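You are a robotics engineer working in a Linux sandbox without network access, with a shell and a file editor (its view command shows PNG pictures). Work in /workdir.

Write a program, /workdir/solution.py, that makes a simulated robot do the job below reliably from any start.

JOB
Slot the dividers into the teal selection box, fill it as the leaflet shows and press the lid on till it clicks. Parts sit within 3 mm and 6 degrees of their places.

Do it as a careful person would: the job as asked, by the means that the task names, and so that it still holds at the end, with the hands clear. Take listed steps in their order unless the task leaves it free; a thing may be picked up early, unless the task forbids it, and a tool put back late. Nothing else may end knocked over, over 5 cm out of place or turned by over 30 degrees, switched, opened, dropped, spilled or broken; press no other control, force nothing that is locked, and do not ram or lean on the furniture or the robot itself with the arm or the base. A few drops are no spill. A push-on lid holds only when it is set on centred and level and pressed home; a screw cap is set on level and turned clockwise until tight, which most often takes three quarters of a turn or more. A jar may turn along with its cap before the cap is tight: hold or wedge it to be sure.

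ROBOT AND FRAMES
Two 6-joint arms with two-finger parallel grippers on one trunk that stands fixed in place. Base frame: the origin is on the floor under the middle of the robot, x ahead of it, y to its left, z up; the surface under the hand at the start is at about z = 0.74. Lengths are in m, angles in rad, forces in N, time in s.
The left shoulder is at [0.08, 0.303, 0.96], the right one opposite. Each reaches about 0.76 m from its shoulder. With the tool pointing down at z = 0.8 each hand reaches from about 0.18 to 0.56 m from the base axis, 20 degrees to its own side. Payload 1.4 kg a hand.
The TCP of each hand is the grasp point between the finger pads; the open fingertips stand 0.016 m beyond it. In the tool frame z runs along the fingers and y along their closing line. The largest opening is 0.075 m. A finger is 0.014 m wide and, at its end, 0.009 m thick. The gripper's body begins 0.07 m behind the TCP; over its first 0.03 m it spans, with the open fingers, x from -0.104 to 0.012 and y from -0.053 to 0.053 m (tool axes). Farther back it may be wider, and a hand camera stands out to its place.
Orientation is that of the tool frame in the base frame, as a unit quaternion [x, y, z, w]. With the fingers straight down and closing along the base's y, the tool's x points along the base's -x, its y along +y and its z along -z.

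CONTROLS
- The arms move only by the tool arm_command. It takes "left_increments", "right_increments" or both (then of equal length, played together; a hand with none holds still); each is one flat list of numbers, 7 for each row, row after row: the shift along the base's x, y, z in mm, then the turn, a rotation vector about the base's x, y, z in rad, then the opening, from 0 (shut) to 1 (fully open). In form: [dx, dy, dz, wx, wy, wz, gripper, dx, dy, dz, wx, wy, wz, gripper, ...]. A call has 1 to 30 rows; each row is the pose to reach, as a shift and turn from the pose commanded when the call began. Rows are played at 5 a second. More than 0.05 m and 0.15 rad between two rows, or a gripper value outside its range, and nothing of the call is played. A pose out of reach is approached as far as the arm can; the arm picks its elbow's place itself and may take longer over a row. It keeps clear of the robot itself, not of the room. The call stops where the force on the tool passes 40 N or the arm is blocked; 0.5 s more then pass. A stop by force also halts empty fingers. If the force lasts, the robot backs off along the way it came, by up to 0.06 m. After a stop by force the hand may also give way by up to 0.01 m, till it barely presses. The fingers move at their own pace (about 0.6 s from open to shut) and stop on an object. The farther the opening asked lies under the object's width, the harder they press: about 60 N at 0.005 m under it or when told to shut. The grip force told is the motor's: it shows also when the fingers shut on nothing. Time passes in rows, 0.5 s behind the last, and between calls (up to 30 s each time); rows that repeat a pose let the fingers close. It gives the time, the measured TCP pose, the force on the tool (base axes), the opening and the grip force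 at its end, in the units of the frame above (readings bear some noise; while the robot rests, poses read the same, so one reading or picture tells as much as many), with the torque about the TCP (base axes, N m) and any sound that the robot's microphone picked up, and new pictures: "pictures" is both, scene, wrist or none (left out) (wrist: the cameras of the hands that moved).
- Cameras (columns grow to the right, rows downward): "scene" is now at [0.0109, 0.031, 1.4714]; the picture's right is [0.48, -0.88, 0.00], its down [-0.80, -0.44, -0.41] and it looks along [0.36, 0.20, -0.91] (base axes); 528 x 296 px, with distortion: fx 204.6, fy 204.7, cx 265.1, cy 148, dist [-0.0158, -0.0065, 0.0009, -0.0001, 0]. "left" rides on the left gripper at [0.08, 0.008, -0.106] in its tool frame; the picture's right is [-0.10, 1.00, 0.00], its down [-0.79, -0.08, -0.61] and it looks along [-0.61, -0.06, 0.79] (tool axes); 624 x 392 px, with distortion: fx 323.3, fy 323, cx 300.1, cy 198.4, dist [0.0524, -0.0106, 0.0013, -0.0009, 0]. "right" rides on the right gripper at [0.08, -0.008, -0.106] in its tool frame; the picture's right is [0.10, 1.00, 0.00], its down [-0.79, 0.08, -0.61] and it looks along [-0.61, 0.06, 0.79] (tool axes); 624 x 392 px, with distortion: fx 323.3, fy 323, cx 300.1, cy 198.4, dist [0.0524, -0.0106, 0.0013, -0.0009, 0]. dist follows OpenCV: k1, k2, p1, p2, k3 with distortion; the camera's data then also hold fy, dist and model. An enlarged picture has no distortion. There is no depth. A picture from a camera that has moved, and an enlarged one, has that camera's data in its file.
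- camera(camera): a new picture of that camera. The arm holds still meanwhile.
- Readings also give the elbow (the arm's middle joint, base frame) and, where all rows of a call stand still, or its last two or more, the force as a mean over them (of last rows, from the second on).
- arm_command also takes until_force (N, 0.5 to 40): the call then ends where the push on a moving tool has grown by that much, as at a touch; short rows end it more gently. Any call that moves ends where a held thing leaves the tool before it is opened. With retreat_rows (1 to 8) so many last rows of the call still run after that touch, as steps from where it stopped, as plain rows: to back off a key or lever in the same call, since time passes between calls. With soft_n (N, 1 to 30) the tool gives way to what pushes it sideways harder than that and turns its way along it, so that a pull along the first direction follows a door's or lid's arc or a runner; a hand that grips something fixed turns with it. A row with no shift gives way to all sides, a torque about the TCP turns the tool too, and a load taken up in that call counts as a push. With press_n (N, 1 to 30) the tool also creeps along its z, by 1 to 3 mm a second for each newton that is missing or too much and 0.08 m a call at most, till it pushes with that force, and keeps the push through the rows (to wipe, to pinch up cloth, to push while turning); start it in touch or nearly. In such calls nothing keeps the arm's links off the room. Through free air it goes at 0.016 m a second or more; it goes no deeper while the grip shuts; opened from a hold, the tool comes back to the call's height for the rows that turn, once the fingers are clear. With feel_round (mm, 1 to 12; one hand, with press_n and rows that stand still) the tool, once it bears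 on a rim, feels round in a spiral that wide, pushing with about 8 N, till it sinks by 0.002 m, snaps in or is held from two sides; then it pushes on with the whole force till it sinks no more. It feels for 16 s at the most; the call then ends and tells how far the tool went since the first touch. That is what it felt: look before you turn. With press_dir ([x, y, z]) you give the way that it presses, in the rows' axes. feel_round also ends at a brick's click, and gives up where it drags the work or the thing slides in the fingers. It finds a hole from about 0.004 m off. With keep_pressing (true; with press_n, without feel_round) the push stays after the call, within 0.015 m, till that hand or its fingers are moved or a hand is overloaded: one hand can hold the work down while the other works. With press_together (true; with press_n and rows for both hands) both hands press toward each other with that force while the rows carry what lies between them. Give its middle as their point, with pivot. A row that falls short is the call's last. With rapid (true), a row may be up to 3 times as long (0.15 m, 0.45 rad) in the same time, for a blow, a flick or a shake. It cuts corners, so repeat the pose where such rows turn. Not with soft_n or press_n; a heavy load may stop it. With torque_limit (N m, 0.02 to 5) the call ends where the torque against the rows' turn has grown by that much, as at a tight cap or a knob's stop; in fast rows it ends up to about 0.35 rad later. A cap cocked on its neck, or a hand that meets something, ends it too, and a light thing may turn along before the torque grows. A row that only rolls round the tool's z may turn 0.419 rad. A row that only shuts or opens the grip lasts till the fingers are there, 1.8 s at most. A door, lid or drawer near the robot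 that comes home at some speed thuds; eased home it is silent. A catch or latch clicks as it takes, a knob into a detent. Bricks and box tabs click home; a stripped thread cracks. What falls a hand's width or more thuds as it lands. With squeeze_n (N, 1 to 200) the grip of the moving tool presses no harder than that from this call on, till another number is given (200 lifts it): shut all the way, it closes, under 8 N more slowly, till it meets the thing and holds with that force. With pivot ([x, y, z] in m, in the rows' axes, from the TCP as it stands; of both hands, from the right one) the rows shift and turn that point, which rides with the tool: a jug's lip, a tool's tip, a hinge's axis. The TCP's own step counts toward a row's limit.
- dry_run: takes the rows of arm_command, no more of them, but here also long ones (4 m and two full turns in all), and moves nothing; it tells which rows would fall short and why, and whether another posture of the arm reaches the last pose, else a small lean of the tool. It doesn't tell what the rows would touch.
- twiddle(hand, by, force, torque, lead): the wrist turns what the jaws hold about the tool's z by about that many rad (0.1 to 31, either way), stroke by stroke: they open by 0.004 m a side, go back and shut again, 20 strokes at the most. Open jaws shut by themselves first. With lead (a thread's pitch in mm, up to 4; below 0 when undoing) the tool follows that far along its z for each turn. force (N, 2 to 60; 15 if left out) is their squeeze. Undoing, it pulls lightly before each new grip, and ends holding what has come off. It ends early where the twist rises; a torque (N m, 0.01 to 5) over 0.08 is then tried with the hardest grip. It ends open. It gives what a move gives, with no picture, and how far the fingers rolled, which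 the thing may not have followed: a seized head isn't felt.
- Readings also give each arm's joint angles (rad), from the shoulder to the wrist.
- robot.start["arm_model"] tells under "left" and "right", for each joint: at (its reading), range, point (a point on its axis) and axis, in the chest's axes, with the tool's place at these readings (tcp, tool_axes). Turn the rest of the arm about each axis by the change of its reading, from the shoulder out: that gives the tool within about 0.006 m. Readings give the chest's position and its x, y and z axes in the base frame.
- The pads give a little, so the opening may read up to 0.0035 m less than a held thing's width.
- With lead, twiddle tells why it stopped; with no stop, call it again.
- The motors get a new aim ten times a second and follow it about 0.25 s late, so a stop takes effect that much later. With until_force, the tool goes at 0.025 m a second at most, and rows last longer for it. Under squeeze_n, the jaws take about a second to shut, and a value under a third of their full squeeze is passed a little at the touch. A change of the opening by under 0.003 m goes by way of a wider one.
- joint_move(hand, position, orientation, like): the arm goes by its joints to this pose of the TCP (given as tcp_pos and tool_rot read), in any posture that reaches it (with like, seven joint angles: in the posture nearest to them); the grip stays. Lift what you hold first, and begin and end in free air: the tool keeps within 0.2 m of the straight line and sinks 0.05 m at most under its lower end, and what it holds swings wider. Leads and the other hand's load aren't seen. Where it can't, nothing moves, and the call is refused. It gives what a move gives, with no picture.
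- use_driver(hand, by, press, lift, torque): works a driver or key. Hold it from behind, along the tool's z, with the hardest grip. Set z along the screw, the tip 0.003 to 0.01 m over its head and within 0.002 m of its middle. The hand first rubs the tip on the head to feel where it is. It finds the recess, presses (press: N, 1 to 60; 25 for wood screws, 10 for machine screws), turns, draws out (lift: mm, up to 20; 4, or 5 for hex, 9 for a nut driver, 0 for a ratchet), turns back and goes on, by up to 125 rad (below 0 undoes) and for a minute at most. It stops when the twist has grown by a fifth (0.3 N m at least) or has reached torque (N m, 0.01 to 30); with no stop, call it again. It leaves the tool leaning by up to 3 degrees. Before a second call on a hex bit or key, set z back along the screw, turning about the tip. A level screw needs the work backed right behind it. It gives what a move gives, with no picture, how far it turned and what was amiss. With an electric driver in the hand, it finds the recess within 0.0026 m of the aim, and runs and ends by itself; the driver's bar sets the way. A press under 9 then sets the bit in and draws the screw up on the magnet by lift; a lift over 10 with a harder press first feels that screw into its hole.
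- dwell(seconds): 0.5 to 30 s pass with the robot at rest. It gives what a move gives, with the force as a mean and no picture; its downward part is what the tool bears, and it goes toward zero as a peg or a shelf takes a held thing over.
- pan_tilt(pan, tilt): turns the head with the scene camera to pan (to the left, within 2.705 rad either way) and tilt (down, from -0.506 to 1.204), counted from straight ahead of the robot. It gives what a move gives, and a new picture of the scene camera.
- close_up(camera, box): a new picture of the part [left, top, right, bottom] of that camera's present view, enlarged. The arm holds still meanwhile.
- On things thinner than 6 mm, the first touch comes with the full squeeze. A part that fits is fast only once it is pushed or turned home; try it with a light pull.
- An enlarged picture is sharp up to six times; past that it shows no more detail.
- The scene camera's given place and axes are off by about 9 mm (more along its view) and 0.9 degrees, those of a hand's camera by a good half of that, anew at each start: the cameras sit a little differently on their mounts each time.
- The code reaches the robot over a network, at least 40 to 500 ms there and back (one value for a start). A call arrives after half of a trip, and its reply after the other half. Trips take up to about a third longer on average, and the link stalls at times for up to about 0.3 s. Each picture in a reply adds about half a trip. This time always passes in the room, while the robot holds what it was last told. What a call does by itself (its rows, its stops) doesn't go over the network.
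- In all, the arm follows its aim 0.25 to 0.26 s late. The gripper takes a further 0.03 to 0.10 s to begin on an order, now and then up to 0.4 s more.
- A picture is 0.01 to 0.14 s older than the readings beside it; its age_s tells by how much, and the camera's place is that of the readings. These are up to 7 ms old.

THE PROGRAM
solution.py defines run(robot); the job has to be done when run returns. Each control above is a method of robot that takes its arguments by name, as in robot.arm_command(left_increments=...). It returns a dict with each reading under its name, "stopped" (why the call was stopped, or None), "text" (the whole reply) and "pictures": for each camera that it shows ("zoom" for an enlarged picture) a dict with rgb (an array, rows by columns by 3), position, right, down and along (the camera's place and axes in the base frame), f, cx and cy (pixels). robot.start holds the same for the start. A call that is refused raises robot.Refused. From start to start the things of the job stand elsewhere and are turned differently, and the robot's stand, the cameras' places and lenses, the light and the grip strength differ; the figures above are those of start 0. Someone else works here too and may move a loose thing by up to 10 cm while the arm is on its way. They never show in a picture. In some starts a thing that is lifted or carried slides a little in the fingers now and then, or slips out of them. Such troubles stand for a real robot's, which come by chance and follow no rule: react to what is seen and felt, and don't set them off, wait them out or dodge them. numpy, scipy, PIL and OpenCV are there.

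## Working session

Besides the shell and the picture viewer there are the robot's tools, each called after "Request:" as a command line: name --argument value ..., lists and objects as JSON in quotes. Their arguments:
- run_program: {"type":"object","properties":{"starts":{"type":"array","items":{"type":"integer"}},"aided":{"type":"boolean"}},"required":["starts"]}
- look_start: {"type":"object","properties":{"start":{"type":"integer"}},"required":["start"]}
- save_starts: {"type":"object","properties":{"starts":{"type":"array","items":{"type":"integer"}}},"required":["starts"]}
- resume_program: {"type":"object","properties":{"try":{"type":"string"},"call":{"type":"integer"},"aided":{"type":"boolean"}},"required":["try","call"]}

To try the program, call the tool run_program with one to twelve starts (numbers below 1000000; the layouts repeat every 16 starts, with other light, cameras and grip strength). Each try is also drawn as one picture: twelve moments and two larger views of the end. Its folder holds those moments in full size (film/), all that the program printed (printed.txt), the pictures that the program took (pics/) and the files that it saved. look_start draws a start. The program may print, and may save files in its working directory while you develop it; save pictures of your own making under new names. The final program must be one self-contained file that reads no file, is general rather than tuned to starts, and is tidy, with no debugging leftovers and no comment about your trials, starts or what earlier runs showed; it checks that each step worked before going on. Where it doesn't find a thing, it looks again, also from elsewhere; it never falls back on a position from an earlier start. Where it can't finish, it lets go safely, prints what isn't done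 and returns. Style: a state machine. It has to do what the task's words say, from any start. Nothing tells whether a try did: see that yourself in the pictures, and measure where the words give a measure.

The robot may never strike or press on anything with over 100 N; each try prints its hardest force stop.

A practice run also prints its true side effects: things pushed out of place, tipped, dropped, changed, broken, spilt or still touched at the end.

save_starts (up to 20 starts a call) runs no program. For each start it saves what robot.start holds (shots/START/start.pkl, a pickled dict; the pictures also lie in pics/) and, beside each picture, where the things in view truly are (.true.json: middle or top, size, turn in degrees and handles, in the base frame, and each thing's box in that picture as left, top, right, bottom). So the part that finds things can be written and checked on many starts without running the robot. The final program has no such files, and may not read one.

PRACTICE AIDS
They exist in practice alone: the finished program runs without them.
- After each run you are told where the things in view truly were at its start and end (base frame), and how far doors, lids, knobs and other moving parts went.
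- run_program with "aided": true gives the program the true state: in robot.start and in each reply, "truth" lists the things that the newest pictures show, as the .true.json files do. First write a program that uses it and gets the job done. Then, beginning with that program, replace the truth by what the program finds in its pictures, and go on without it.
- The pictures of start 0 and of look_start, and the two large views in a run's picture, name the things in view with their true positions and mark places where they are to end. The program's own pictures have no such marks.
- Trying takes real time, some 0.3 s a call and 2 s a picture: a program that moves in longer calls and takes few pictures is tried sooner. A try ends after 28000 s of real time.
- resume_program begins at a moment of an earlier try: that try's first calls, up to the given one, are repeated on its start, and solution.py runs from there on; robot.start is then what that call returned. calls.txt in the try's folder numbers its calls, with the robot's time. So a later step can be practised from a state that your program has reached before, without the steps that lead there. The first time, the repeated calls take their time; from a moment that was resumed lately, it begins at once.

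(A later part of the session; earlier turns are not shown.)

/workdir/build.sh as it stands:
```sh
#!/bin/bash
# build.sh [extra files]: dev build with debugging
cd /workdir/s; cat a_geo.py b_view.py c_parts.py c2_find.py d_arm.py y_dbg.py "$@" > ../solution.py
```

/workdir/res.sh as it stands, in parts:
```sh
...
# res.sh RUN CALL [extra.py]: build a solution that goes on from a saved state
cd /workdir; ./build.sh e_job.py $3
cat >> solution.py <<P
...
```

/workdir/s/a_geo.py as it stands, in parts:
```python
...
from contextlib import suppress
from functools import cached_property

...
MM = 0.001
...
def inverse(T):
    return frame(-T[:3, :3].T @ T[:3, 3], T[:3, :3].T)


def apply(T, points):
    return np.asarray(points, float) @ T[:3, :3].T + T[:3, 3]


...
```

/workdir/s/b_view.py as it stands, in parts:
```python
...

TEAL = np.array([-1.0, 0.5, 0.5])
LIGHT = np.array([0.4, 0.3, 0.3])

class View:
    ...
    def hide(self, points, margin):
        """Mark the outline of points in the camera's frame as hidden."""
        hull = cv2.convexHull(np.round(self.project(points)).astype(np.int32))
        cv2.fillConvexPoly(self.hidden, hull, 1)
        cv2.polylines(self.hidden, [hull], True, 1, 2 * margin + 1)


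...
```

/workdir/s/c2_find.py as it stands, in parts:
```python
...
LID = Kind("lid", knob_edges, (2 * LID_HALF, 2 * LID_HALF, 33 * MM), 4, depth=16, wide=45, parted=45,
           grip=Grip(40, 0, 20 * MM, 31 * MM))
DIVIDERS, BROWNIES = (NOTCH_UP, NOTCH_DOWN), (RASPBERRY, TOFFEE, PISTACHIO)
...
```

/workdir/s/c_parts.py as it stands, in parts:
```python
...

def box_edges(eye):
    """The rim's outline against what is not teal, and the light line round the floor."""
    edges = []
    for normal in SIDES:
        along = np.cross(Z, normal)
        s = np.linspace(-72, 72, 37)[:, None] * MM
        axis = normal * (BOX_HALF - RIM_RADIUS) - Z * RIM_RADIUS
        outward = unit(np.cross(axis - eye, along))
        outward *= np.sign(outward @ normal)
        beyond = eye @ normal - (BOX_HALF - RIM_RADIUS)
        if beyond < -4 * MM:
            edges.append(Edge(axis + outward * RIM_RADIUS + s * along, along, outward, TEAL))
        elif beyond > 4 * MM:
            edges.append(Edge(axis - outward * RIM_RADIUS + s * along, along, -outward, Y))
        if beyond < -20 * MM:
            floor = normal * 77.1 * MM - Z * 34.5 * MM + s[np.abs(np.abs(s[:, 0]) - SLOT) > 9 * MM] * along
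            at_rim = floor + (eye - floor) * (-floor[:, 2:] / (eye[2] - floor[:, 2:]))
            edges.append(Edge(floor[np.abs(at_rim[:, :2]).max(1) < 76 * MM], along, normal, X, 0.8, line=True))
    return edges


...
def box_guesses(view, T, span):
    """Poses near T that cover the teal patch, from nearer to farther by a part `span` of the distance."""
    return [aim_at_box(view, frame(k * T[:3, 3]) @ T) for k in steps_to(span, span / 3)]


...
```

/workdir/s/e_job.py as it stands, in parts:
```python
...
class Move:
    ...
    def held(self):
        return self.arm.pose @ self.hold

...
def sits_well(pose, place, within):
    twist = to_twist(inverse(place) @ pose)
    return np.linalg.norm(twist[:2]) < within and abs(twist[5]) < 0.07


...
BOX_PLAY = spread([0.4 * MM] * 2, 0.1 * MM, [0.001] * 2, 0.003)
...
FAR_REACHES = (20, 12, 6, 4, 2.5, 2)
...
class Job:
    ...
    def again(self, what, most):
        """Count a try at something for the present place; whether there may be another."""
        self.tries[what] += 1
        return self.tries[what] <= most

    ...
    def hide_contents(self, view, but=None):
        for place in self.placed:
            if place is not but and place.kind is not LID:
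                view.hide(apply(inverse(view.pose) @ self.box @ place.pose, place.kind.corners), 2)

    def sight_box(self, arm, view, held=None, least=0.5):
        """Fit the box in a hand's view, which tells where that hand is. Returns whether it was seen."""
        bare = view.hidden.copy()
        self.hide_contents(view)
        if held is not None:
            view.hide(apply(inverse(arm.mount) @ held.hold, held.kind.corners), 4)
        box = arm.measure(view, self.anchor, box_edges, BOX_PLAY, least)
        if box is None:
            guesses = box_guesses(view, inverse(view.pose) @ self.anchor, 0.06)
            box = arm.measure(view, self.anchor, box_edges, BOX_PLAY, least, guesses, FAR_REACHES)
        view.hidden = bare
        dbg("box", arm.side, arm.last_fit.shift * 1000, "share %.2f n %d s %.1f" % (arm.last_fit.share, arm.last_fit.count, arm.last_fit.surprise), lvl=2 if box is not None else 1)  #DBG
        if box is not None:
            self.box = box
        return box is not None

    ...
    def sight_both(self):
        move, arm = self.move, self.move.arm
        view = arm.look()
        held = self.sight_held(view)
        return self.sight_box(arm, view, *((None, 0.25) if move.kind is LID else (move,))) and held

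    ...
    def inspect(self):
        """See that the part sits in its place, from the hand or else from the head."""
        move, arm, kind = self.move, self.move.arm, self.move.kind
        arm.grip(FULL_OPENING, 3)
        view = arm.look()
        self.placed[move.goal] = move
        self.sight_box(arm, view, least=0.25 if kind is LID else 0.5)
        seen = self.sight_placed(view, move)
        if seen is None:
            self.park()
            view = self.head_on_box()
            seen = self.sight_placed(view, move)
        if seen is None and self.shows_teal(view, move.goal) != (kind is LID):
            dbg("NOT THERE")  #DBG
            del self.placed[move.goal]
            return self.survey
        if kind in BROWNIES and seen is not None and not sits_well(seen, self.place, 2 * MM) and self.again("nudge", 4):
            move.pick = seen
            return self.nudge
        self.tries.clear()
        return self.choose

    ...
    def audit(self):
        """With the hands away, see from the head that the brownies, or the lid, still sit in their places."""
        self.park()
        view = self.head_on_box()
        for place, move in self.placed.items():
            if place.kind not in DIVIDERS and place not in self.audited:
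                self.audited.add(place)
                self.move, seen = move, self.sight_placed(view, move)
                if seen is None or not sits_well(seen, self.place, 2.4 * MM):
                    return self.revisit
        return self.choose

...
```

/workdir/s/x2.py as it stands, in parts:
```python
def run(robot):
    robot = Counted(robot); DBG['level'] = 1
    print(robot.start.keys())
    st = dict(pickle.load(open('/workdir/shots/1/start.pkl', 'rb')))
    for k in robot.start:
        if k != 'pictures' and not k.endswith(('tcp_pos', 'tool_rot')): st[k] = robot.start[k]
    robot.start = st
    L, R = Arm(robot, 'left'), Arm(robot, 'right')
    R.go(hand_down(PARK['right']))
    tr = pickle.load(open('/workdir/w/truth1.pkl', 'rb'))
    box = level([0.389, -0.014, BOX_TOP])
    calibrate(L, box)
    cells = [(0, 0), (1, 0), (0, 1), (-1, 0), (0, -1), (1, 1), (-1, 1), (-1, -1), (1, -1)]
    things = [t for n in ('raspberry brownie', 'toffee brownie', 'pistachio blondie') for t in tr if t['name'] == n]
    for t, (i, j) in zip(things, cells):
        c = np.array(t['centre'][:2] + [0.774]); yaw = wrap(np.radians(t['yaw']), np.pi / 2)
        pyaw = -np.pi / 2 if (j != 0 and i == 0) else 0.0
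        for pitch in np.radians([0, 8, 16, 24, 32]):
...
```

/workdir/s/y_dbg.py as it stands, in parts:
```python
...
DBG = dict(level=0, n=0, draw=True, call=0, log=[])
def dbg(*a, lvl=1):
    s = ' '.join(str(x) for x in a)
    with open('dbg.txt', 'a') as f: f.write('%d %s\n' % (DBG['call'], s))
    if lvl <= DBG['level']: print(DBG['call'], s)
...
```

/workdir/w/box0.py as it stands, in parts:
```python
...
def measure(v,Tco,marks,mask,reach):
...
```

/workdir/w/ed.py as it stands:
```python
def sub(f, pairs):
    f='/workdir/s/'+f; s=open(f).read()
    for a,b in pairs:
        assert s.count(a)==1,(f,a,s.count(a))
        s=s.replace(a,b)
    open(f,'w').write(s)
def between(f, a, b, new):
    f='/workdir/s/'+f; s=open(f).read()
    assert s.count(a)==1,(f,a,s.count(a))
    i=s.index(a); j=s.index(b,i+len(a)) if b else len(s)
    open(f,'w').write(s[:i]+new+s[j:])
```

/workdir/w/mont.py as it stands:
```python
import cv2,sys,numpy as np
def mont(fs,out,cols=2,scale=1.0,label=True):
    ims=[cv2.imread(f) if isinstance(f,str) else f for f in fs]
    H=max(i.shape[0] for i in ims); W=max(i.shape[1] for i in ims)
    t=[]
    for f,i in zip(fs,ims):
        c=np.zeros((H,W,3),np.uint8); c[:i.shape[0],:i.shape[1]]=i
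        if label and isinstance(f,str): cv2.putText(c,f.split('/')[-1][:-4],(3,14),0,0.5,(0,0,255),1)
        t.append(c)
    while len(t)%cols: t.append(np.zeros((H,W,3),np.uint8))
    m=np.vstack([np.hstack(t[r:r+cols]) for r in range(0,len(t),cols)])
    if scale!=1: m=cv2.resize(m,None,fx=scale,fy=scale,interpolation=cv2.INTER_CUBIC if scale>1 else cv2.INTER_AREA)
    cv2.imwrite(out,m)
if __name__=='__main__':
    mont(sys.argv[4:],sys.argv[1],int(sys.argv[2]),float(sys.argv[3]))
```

```bash
cd /workdir; ls runs/043_start201 | head -30 | tr '\n' ' '; ls runs/043_start201 | wc -l;  python3 w/mont.py /tmp/m.png 2 0.7 runs/043_start207/fit529_359.jpg runs/043_start207/fit536_365.jpg; awk '/== 13/{p=1} p' runs/043_start207/dbg.txt | grep -v "confirm\|notch \[\| follow \| trim \|^[0-9]* -- " | tr -s ' ' | cut -c1-150 | tail -5; tail -12 runs/043_start207/calls.txt; df -h /workdir | tail -1; du -sh runs
```

```text
calls.txt dbg.txt film.png fit006_001.jpg fit006_002.jpg fit006_003.jpg fit006_004.jpg fit006_005.jpg fit006_006.jpg fit006_007.jpg fit018_008.jpg fit018_009.jpg fit018_010.jpg fit018_011.jpg fit018_012.jpg fit018_013.jpg fit018_014.jpg fit031_015.jpg fit031_016.jpg fit031_017.jpg fit031_018.jpg fit031_019.jpg fit031_020.jpg fit031_021.jpg fit040_022.jpg fit040_023.jpg fit040_024.jpg fit040_025.jpg fit040_026.jpg fit040_027.jpg 452
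658 seek held [-0.3 0. 0.1 -1.8 0.7 -0. ] share 0.95 n 21 w 25.9
658 box right [ 1. -0.4 -0.2 0. -1.1 -1.4] share 0.27 n 24 s 0.8
658 align [-1.5 3.8 -6.1 8.7 11.9 3.2]
664 seek held [-0. 0. -0. 1.9 -1.4 0. ] share 1.00 n 22 w 25.9
664 box right [ -0.3 -33.5 -17.8 -223.9 -4.2 12.7] share 0.00 n 0 s 66.1
662 1104.2 s arm_command
663 1105.4 s arm_command
664 1105.5 s camera
665 1108.1 s arm_command
666 1112.0 s arm_command
667 1116.2 s arm_command
668 1117.5 s arm_command
669 1119.6 s arm_command
670 1120.5 s joint_move
671 1121.9 s arm_command
672 1123.3 s arm_command
673 1127.6 s arm_command
/dev/vda        252G  3.4G   78G   5% /
1.9G	runs
```

View /tmp/m.png

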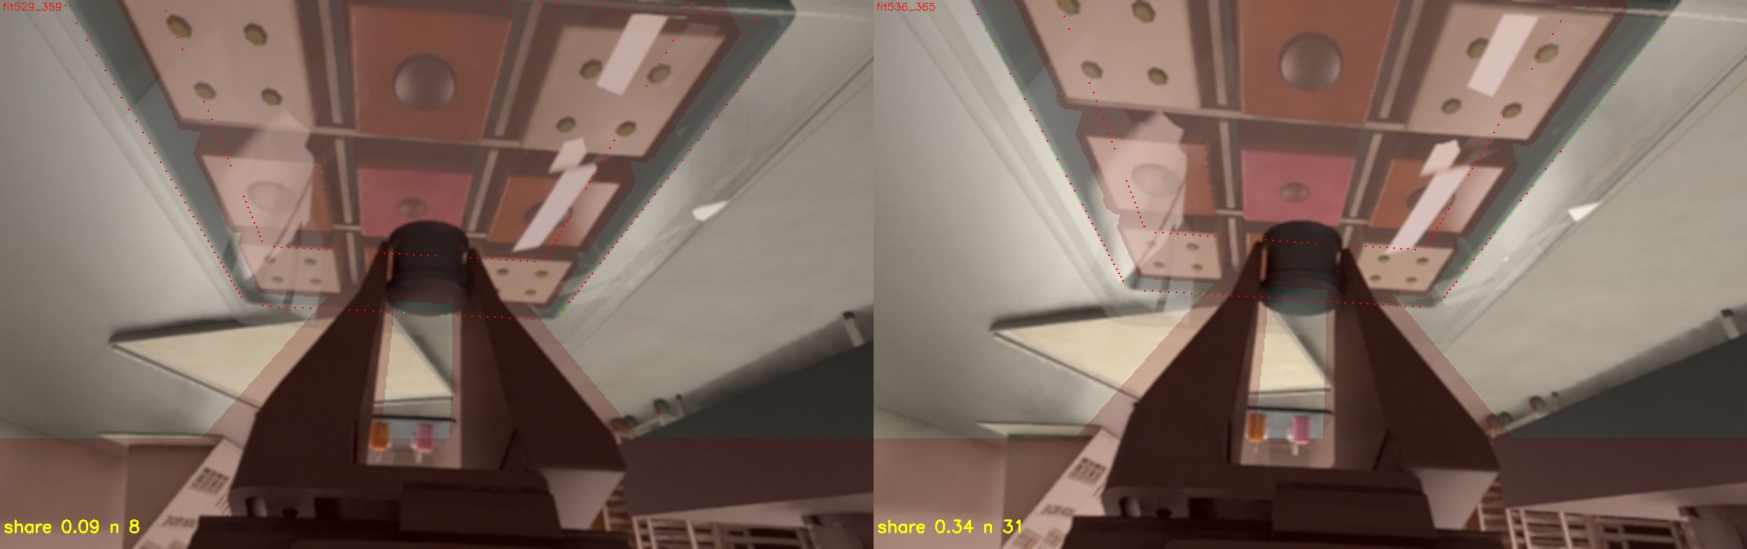

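View /workdir/runs/043_start207/film.png

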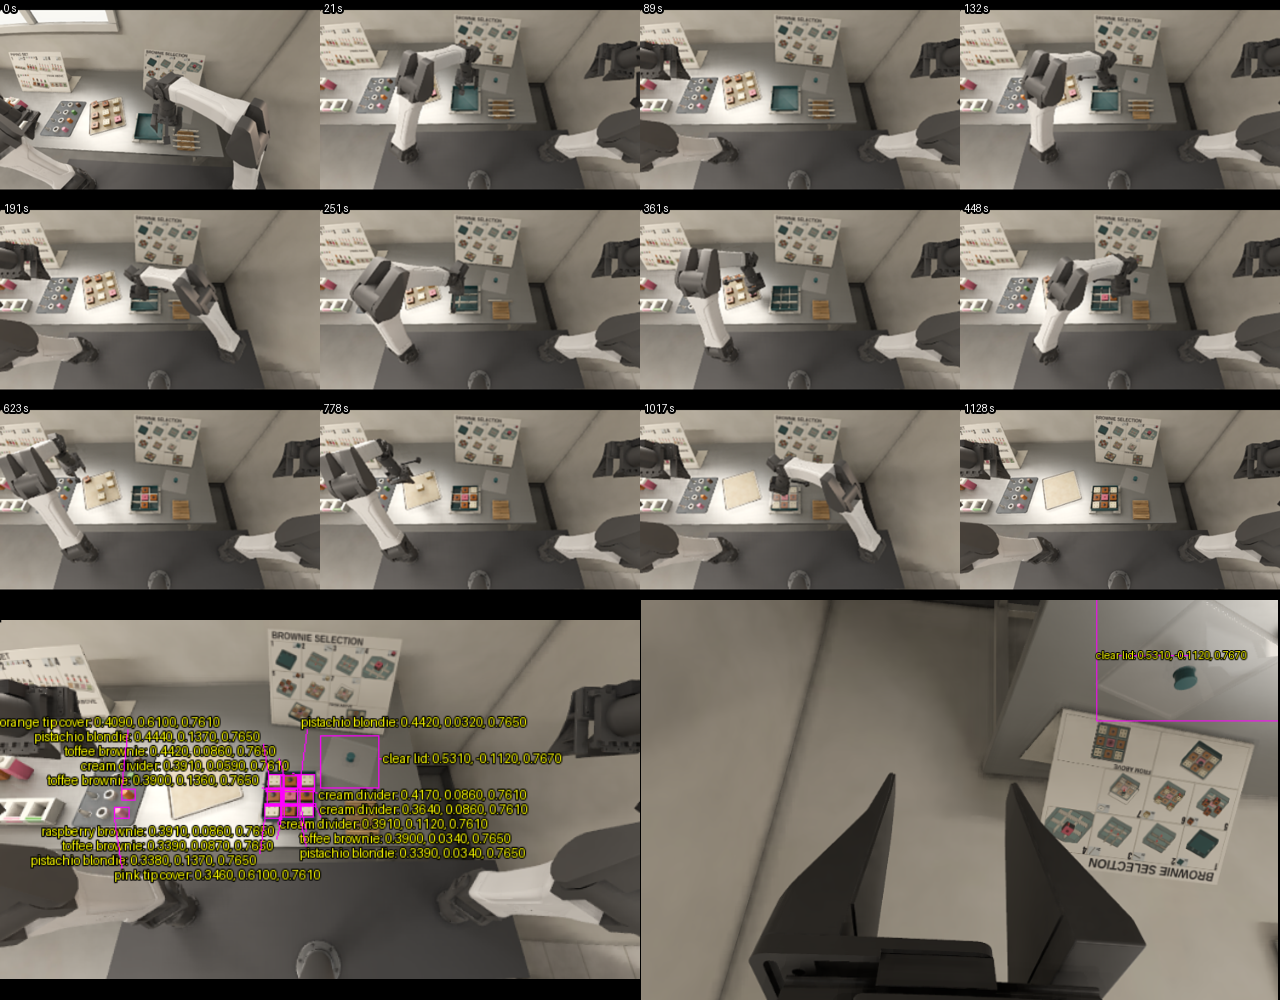

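```bash
cd /workdir; cat > w/seg.sh <<'E'
#!/bin/bash
# seg.sh run from to
awk -v a=$2 -v b=$3 '$1>=a && $1<=b' runs/$1/dbg.txt | grep -v "confirm\|notch \[\| follow \| trim \|^[0-9]* -- " | tr -s ' ' | cut -c1-${4:-120}
E
chmod +x w/seg.sh; grep "placed\|nudg\|REVISIT" runs/043_start206/dbg.txt | tr -s ' ' | tail -n +5 | cut -c1-100; echo; w/seg.sh 043_start206 436 456
```

```text
193 placed raspber [0. 0.] world [0.4 0.6] 0.8 deg share 0.82
226 placed toffee [ 0. -52.3] world [ 0.1 -0.6] -0.4 deg share 0.92
259 placed toffee [52.3 0. ] world [-0.4 -0.8] 0.3 deg share 0.89
287 placed toffee [-52.3 0. ] world [0.7 0.6] 0.5 deg share 0.96
333 placed toffee [ 0. 52.3] world [-0.2 1.9] 0.1 deg share 0.94
358 placed pistach [ 52.3 -52.3] world [-0.2 -1.6] -0.3 deg share 0.93
389 placed pistach [-52.3 -52.3] world [-1.1 -0.2] -0.3 deg share 1.00
412 placed pistach [52.3 52.3] world [-0.2 -1. ] 0.3 deg share 0.96
452 placed pistach [-52.3 52.3] world [-1.6 -3.5] 0.7 deg share 1.00
452 -- nudge
456 nudge [-1. 1.6 4.9 2.1 2.8 1.5] [-2.6 4. 5.4]
460 nudged [ -0.4 -0.3 -2.1 -11.8 -5.1 -0.6] [-0.1 -0.4 -0.8]
463 placed pistach [-52.3 52.3] world [-1.3 -1.3] 0.3 deg share 1.00
466 placed raspber [0. 0.] world [ 1.7 -0.2] 0.1 deg share 0.82
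466 placed toffee [ 0. -52.3] world [ 1.5 -1.3] 0.6 deg share 0.44
466 REVISIT
469 placed toffee [ 0. -52.3] world [-0.1 -0.6] -0.3 deg share 0.96
472 placed toffee [52.3 0. ] world [ 0.3 -1.3] 0.7 deg share 0.99
472 placed toffee [-52.3 0. ] world [1.2 0.2] 0.4 deg share 0.83
472 placed toffee [ 0. 52.3] world [1.2 1.5] 0.6 deg share 0.53
472 placed pistach [ 52.3 -52.3] world [-0.1 -2.1] -0.2 deg share 1.00
472 placed pistach [-52.3 -52.3] world [-0.4 0.2] -0.3 deg share 1.00
472 placed pistach [52.3 52.3] world [-0.1 -0.7] 0.5 deg share 1.00
472 placed pistach [-52.3 52.3] world [-1.2 -1.8] 0.5 deg share 1.00
505 placed lid [0. 0.] world [ 0.4 -0.7] 0.0 deg share 0.97
508 placed lid [0. 0.] world [-0.5 0.1] 0.0 deg share 1.00

437 box left [-1.1 -0.7 -0.3 -1.7 3.4 1.5] share 0.55 n 24 s 2.3
437 held still share 0.93 of 0.80 w 39.6 f 2.3
437 lowered [ 0.4 1. 2. -3.7 11.3 -0.8] [-2.4 1.9 -1.9]
442 box left [-0.9 -0. -0.6 -0.1 3. 1.5] share 0.83 n 38 s 1.9
442 held still share 0.93 of 0.80 w 39.6 f 1.7
442 lowered [ 1.1 -0.7 2.7 -14.5 14. -1.2] [ 0.5 0.1 -0.9]
447 box left [-0.6 -0.1 -0.3 -0.7 2.3 2.3] share 0.81 n 38 s 1.7
447 held still share 0.95 of 0.80 w 39.6 f 1.8
447 lowered [ 0.9 -0.5 2.9 -14.2 15.6 0.1] [ 2.6 -2.7 -0.1]
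452 box left [ 0.4 0.4 0. -0.1 0.4 3.5] share 1.00 n 86 s 0.8
452 placed pistach [-52.3 52.3] world [-1.6 -3.5] 0.7 deg share 1.00
456 nudge [-1. 1.6 4.9 2.1 2.8 1.5] [-2.6 4. 5.4]
```

```bash
cd /workdir; w/seg.sh 043_start207 268 366 110 | grep -v "box left\|clasp\|miss"
```

```text
268 last look [-0.4 0.5 -0.8 0.6 0.3 -2.2] share 0.96
271 grasp off [ 0.3 0. -1.8 -0. -7.6 0. ] width 34.7 2.9
272 seek held [ 0.3 -0. -0.3 0.3 -2.4 0.6] share 0.92 n 54 w 34.7
274 held still share 0.92 of 0.92 w 34.5 f 3.3
277 held still share 0.10 of 0.92 w 34.5 f 2.7
277 seek held [ -2.8 -0.2 -1.4 0.4 -13.5 4.4] share 0.78 n 49 w 34.5
277 align [-3.1 1. -3.3 4.3 -8.7 5.6]
281 held still share 0.65 of 0.78 w 34.9 f 3.3
281 align [-0.6 -1.1 -1.8 1. -2. -4.8]
283 held still share 0.14 of 0.78 w 34.9 f 2.7
283 lowered [-1.8 0.2 1.8 0.5 1.8 -4.5] [-0.7 -0.7 5.2]
283 RECOVER 34.9 [331.2 97.4 794.3]
287 held still share 0.60 of 0.78 w 34.9 f 2.7
290 held still share 0.73 of 0.78 w 34.9 f 2.6
290 align [-0.9 -1.1 -0.3 0.8 3.8 -2.9]
292 held still share 0.40 of 0.78 w 34.5 f 3.4
292 lowered [0. 0.9 1.7 2.5 6.5 3.2] [-0.6 -1.2 4.4]
292 RECOVER 34.5 [333. 98.1 794.2]
296 held still share 0.57 of 0.78 w 34.8 f 3.0
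296 seek held [ 2.4 -0.2 -3.1 2.3 14.4 2.5] share 0.87 n 55 w 34.8
299 held still share 0.83 of 0.87 w 34.8 f 2.9
299 align [ 1.9 0.6 -1.1 -6. -8.9 4.4]
304 held still share 0.89 of 0.87 w 34.8 f 3.3
304 align [ -0.5 -0.5 -3.1 -10.2 3.1 -4.3]
306 held still share 0.84 of 0.87 w 34.8 f 3.1
306 lowered [-0.2 0.8 0.8 1.6 3. 2.5] [0.4 0.1 2.5]
308 held still share 0.86 of 0.87 w 34.8 f 3.3
308 lowered [-0.2 0.6 0.7 -0.3 4.1 1.5] [-1.4 0.3 -0.6]
313 placed toffee [-52.3 0. ] world [0.3 0.8] -0.1 deg share 0.82
313 == 8 toffee brownie left [537. 505. 774.6] yaw 38>-89 pitch 0.4
315 found [('toffee ', [537, 503, 774])]
317 aim [ 0.5 2.6 -0.1 2.8 -3.7 9. ] share 0.98 s 0.8
321 last look [ 1.1 -1.3 1.7 -0.2 -2.4 -2.4] share 0.89
324 grasp off [ 1.3 -0. 3.3 -0. -1.8 -0. ] width 37.1 1.1
325 seek held [ 0. -0. -0.3 -0.5 -13.6 2. ] share 0.83 n 49 w 37.1
326 ! stopped in row 8 (left hand): the held thing left the tool; the commanded pose is now the measured one [
326 HALTED in grasp stopped in row 8 (left hand): the held thing left the tool; the commanded pose is now the 
326 RECOVER 34.9 [532.2 500.6 817. ]
340 found [('toffee ', [536, 507, 773]), ('pistach', [570, 364, 774]), ('pistach', [402, 375, 774]), ('pistach
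340 square lid -13.4 deg, 347.3
340 found [('lid', [528, -101, 773])]
340 survey ['lid', 'toffee ', 'pistach', 'pistach', 'pistach', 'pistach']
340 == 8 toffee brownie left [536.4 507.2 773.5] yaw 36>-89 pitch 0.4
342 found [('toffee ', [538, 505, 775])]
344 aim [-1. 1.2 -1.2 2. -2.8 -0.4] share 0.94 s 0.9
348 last look [ 1.4 -1.3 2. -0.2 -2.6 -0.9] share 0.92
351 grasp off [ 1.1 -0. 0.5 -0. -1.6 -0. ] width 35.5 2.5
352 seek held [ 0.2 0. -0.1 -2.3 -14. 6.1] share 0.86 n 51 w 35.5
354 held still share 0.88 of 0.86 w 35.5 f 2.2
357 held still share 0.07 of 0.86 w 35.5 f 2.4
357 seek held [-1.4 0.1 -2.1 3.8 2. -1.2] share 0.85 n 50 w 35.5
357 align [ -3.3 -2.6 -5.6 -10.6 8.8 -1.1]
362 held still share 0.75 of 0.85 w 35.5 f 2.2
362 align [-1. 0.9 1.6 -1.4 0.4 1.7]
364 held still share 0.30 of 0.85 w 35.5 f 2.5
364 lowered [-1.2 -0.6 -0.8 -4.8 2.4 1. ] [1.1 0.7 3.4]
364 RECOVER 35.5 [387.6 159.2 791.5]
```

```bash
cd /workdir; w/seg.sh 043_start205 250 275 110| grep -v "clasp\|miss"; echo; w/seg.sh 043_start205 455 468 110| grep -v "clasp\|miss";  echo; grep "placed\|nudg\|REVISIT" runs/043_start205/dbg.txt | tr -s ' ' | tail -n +5 | cut -c1-100
```

```text
253 last look [ 0.7 1.2 1.1 0.4 -2.2 3.9] share 0.65
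256 grasp off [ 0.7 0. 2.4 0. -13.4 0. ] width 36.4 1.6
257 seek held [-0.4 -0.1 0.6 3.5 12.5 -9.1] share 0.71 n 41 w 36.4
259 held still share 0.90 of 0.71 w 36.4 f 1.8
262 held still share 0.86 of 0.71 w 36.4 f 2.4
262 box left [ 0.5 0.3 -0.5 0.3 0.2 0.8] share 0.95 n 90 s 0.5
262 align [ 0. 0.6 -0.7 -2.8 -1.6 -1.7]
264 box left [ 0.7 0.2 1. -1. -1.2 0.9] share 0.88 n 63 s 1.1
264 held still share 0.07 of 0.71 w 36.4 f 1.7
264 lowered [-0.6 -0.1 0.8 -2.7 -1.8 -0.3] [-2.4 6.4 3. ]
264 RECOVER 36.4 [ 433.2 -109.9 792.3]
268 held still share 0.16 of 0.71 w 36.4 f 1.8
268 seek held [-1.1 -0. -3.4 -3.5 36.4 5.6] share 0.90 n 53 w 36.4
271 held still share 0.92 of 0.90 w 36.4 f 1.9
271 box left [ 0.7 0.3 1. -0.6 -1.5 1.2] share 0.95 n 88 s 1.1
271 align [-1. 2.2 -3.6 10. 5.2 -0.1]

455 box left [ 0.8 0.5 0.2 0.1 -1.1 1.7] share 1.00 n 43 s 1.6
455 held still share 0.95 of 0.93 w 38.3 f 4.5
455 lowered [-0.8 -0.3 0.2 -7.7 14.1 -2.2] [ 1.2 -2.4 -0.7]
460 box left [ 1.4 1.3 -0.5 1.6 -0.7 3.4] share 1.00 n 64 s 1.5
460 placed pistach [52.3 52.3] world [-0.5 -0.7] 0.0 deg share 1.00
460 == 12 pistachio blondie left [403.8 146.4 773.7] yaw 1>0 pitch 0.1
462 found [('pistach', [401, 139, 774])]
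464 aim [ -2.5 -0. -1.2 1. 3.1 -18.6] share 0.07 s 1.0
464 BACK OFF
466 no plan for pistachio blondie 0

201 placed raspber [0. 0.] world [-0.6 -1. ] 0.1 deg share 1.00
245 placed toffee [ 0. -52.3] world [0.5 1. ] 0.3 deg share 0.92
283 placed toffee [52.3 0. ] world [ 1.8 -0.3] 0.0 deg share 0.79
316 placed toffee [-52.3 0. ] world [ 0.4 -0.6] 0.1 deg share 0.83
345 placed toffee [ 0. 52.3] world [-0.4 1.4] -0.1 deg share 1.00
376 placed pistach [ 52.3 -52.3] world [-0.2 -0.9] -0.2 deg share 0.89
403 placed pistach [-52.3 -52.3] world [-0.7 -2.6] 0.3 deg share 0.96
403 -- nudge
407 nudge [-0.7 -0. 4.9 -0.6 4.2 3.8] [-1.2 0.1 7.6]
413 nudged [ -2.2 -0.8 -1. 1.6 -22.7 -0.8] [-1. 1.6 -1.6]
416 placed pistach [-52.3 -52.3] world [-0.1 -0.2] 0.6 deg share 0.67
460 placed pistach [52.3 52.3] world [-0.5 -0.7] 0.0 deg share 1.00
502 placed pistach [-52.3 52.3] world [-0.1 0.3] 0.0 deg share 1.00
505 placed raspber [0. 0.] world [-0.7 -1.1] -0.0 deg share 1.00
505 placed toffee [ 0. -52.3] world [1.6 0. ] 0.2 deg share 0.43
505 REVISIT
508 placed toffee [ 0. -52.3] world [0.4 1.1] 0.5 deg share 0.94
511 placed toffee [52.3 0. ] world [ 2.6 -0.5] 0.0 deg share 1.00
511 REVISIT
514 placed toffee [52.3 0. ] world [ 2. -0.4] 0.0 deg share 0.83
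514 -- nudge
519 nudge [ 0.5 -1.2 3.1 -5.9 -5.6 -0.8] [-5.4 6.8 4. ]
525 nudged [-0.7 0.5 -0.8 -8.6 0.7 1.4] [-2.5 3.4 0.3]
528 placed toffee [52.3 0. ] world [1.2 0.5] -0.0 deg share 0.81
531 placed toffee [-52.3 0. ] world [ 0.9 -0.8] 0.7 deg share 0.85
531 placed toffee [ 0. 52.3] world [1.3 0.7] 0.3 deg share 0.51
531 placed pistach [ 52.3 -52.3] world [ 0.2 -1.3] -0.2 deg share 1.00
531 placed pistach [-52.3 -52.3] world [-0.1 -1.5] 0.5 deg share 1.00
531 placed pistach [52.3 52.3] world [-0.7 -0.8] -0.1 deg share 1.00
531 placed pistach [-52.3 52.3] world [-0.3 0. ] 0.1 deg share 1.00
567 placed lid [0. 0.] world [ 0.4 -0.7] 0.0 deg share 0.94
570 placed lid [0. 0.] world [-0.7 -0.2] 0.0 deg share 1.00
```

```bash
cd /workdir; ls runs/043_start204 | grep -v "^fit\|^state"; for s in 200 201 202 203 204 207; do echo $s $(grep "placed" runs/043_start$s/dbg.txt | grep -v "divid\|notch\|lid" | tr -s ' ' | sed 's/\[ /[/g; s/ \]/]/g' | awk '{print $1, substr($3,1,1), $4,$5, $7,$8";"}' | sed 's/52.3/1/g'); done
```

```text
calls.txt
dbg.txt
film.png
keep.pkl
printed.txt
solution.py
200 198 r [0. 0.] [0.5 0.9]; 223 t [0. -1] [-1.3 1.1]; 245 t [1 0.] [-0.7 0.4]; 269 t [-1 0.] [-0.6 -0.4]; 295 t [0. 1] [0.1 0.1]; 326 p [1 -1] [-0.5 -0.9]; 350 p [-1 -1] [-0.9 1.2]; 372 p [1 1] [0.4 0.3]; 394 p [-1 1] [-0.2 0.]; 397 r [0. 0.] [1.3 0.7]; 397 t [0. -1] [-1.7 1.1]; 397 t [1 0.] [-0.9 0.4]; 397 t [-1 0.] [-0.4 -0.5]; 397 t [0. 1] [2.1 -0.]; 397 p [1 -1] [-0.6 -1.]; 397 p [-1 -1] [-0.7 1.4]; 397 p [1 1] [0.4 0.3]; 397 p [-1 1] [-0.1 0.1];
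201 173 r [0. 0.] [-0.3 -0.9]; 209 t [0. -1] [-0.4 0.2]; 241 t [1 0.] [-0.5 -0.4]; 276 t [-1 0.] [-1.6 -0.1]; 305 t [0. 1] [0.1 0.9]; 334 p [1 -1] [0.2 1.4]; 363 p [-1 -1] [-0.5 -0.4]; 401 p [1 1] [0.3 -1.3]; 432 p [-1 1] [0.5 -0.6]; 435 r [0. 0.] [1.3 -1.]; 435 t [0. -1] [-1. -0.6]; 435 t [1 0.] [-0.3 -0.5]; 435 t [-1 0.] [-1.1 -0.2]; 435 t [0. 1] [1.2 0.7]; 435 p [1 -1] [0. 1.2]; 435 p [-1 -1] [-0.6 -0.6]; 435 p [1 1] [0.2 -1.3]; 435 p [-1 1] [0.7 -0.6];
202 195 r [0. 0.] [0.4 -0.1]; 233 t [0. -1] [-0.6 1.2]; 273 t [1 0.] [-0.8 -0.7]; 307 t [-1 0.] [-0.5 -0.4]; 331 t [0. 1] [-0.1 1.6]; 355 p [1 -1] [0.5 0.6]; 384 p [-1 -1] [0.3 -0.1]; 407 p [1 1] [0.3 0.8]; 429 p [-1 1] [0.4 -0.2]; 432 r [0. 0.] [0.3 -0.3]; 432 t [0. -1] [-1.2 0.7]; 432 t [1 0.] [-0.6 -0.9]; 432 t [-1 0.] [-0.9 -0.4]; 432 t [0. 1] [1.1 0.8]; 432 p [1 -1] [0.5 0.4]; 432 p [-1 -1] [0.1 -0.2]; 432 p [1 1] [0.6 0.5]; 432 p [-1 1] [0.5 0.1];
203 183 r [0. 0.] [-0.7 0.5]; 218 t [0. -1] [-0.4 -2.1]; 231 t [0. -1] [-0.5 -1.9]; 244 t [0. -1] [-0.9 -1.3]; 286 t [1 0.] [-1. 0.5]; 315 t [-1 0.] [-0.6 0.4]; 343 t [0. 1] [0.1 1.7]; 365 p [1 -1] [0.6 -1.7]; 394 p [-1 -1] [0.5 -1.5]; 421 p [1 1] [0.4 0.6]; 450 p [-1 1] [-0. -0.5]; 453 r [0. 0.] [-0.7 0.]; 453 t [0. -1] [1.5 -2.4]; 456 t [0. -1] [-0.8 -1.4]; 459 t [1 0.] [-0.7 0.4]; 459 t [-1 0.] [-0.8 0.5]; 459 t [0. 1] [1.3 0.7]; 459 p [1 -1] [0.7 -1.6]; 459 p [-1 -1] [0.8 -1.1]; 459 p [1 1] [0.2 0.5]; 459 p [-1 1] [0.1 -0.5];
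204 214 r [0. 0.] [0.3 -0.5]; 240 t [0. -1] [-0.2 1.7]; 262 t [1 0.] [1.4 0.4]; 285 t [-1 0.] [-0.4 -0.]; 314 t [0. 1] [0. 0.2]; 337 p [1 -1] [-0.1 1.4]; 366 p [-1 -1] [-0.4 -1.1]; 389 p [1 1] [0.2 -1.]; 416 p [-1 1] [-0.6 -1.3]; 419 r [0. 0.] [0.3 -0.5]; 419 t [0. -1] [1.8 1.6]; 419 t [1 0.] [1.3 0.3]; 419 t [-1 0.] [-0.7 -0.2]; 419 t [0. 1] [2. 0.2]; 419 p [1 -1] [0.4 2.3]; 419 p [-1 -1] [-0.4 -1.3]; 419 p [1 1] [0.3 -0.9]; 419 p [-1 1] [-0.5 -1.2];
207 206 r [0. 0.] [-0.2 0.8]; 236 t [0. -1] [-1.9 -0.3]; 260 t [1 0.] [-0.7 0.8]; 313 t [-1 0.] [0.3 0.8]; 378 t [0. 1] [-0.5 -1.2]; 415 p [1 -1] [-0.3 -1.]; 437 p [-1 -1] [0.4 0.2]; 462 p [1 1] [0.4 0.]; 487 p [-1 1] [0.4 -0.9]; 490 r [0. 0.] [2.4 1.1]; 493 r [0. 0.] [0.2 0.8]; 496 t [0. -1] [-2.7 -0.5]; 499 t [0. -1] [-2.2 -0.3]; 508 t [0. -1] [-0.3 0.6]; 511 t [1 0.] [-0.8 0.9]; 511 t [-1 0.] [-0.1 1.2]; 511 t [0. 1] [-0.8 -1.5]; 511 p [1 -1] [-0.4 -1.1]; 511 p [-1 -1] [0.1 0.8]; 511 p [1 1] [1.1 -0.3]; 511 p [-1 1] [-0.3 -0.8];
```

```bash
cd /workdir; cat > /tmp/e.py <<'E'
import sys; sys.path.insert(0,'/workdir/w')
from ed import *
sub('b_view.py',[
('''TEAL = np.array([-1.0, 0.5, 0.5])
''','''TEAL, DUSKY = np.array([-1.0, 0.5, 0.5]), np.array([-1.0, 0.3, 0.3])
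''')])
sub('c_parts.py',[
('''def box_edges(eye):
    """The rim's outline against what is not teal, and the light line round the floor."""''',
'''def box_edges(eye, tone=TEAL):
    """The rim's outline against what is not of its tone, and the light line round the floor."""'''),
('''along, outward, TEAL))''','''along, outward, tone))''')])
sub('a_geo.py',[('from functools import cached_property','from functools import cached_property, partial')])
between('e_job.py','    def sight_box(self, arm, view, held=None, least=0.5):','        view.hidden = bare\n        dbg("box"',
'''    def sight_box(self, arm, view, held=None, lidded=False):
        """Fit the box in a hand's view, which tells where that hand is. Returns whether it was seen."""
        bare = view.hidden.copy()
        self.hide_contents(view)
        if held is not None and not lidded:
            view.hide(apply(inverse(arm.mount) @ held.hold, held.kind.corners), 4)
        model, least = (partial(box_edges, tone=DUSKY), 0.3) if lidded else (box_edges, 0.5)
        box = arm.measure(view, self.anchor, model, BOX_PLAY, least, reaches=(12, 6, 4, 2.5, 2) if lidded else (8, 4, 2.5, 2))
        if box is None:
            dbg("box first", arm.last_fit.shift * 1000, "share %.2f" % arm.last_fit.share)  #DBG
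            guesses = box_guesses(view, inverse(view.pose) @ self.anchor, 0.06)
            box = arm.measure(view, self.anchor, model, BOX_PLAY, least, guesses, FAR_REACHES)
''')
sub('e_job.py',[
('''        return self.sight_box(arm, view, *((None, 0.25) if move.kind is LID else (move,))) and held''',
'''        return self.sight_box(arm, view, move, move.kind is LID) and held'''),
('self.sight_box(arm, view, least=0.25 if kind is LID else 0.5)','self.sight_box(arm, view, lidded=kind is LID)'),
('''        if kind in BROWNIES and seen is not None and not sits_well(seen, self.place, 2 * MM) and self.again("nudge", 4):
''','''        within = ((1.3 if move.goal in self.audited else 1.8) + 0.15 * self.tries["nudge"]) * MM
        if kind in BROWNIES and seen is not None and not sits_well(seen, self.place, within) and self.again("nudge", 4):
'''),
('not sits_well(seen, self.place, 2.4 * MM)','not sits_well(seen, self.place, 2.1 * MM)'),
])
E
python3 /tmp/e.py; ./build.sh e_job.py; python3 w/lint.py; cat > w/ev.sh <<'E'
#!/bin/bash
for d in runs/$1_*; do echo ${d#runs/} $(grep -E "BACK OFF|RECOVER|PUT BACK|NOT THERE|REVISIT|nudge \[|no plan|HALTED|NO REACH|scout: gone|box first|Traceback" $d/dbg.txt | awk '{printf "%s@%s ", $2,$1}') "| lidbox" $(awk '/== 13/{p=1} p' $d/dbg.txt | grep " box [lr]" | sed 's/.*share \([0-9.]*\) n \([0-9]*\).*/\1/' ); done
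E
chmod +x w/ev.sh; rm -rf runs/0[0-2]*/fit*.jpg
```

```text
undefined set()
attrs {'self.STEP', 'kind.dot_radius', 'kind.dots', 'self.__dict__', 'kind.layers', 'plan.STEP', 'arm.__dict__'}
unused {'dbg_resume', 'dbg_keep', '_', 'truth'}
```

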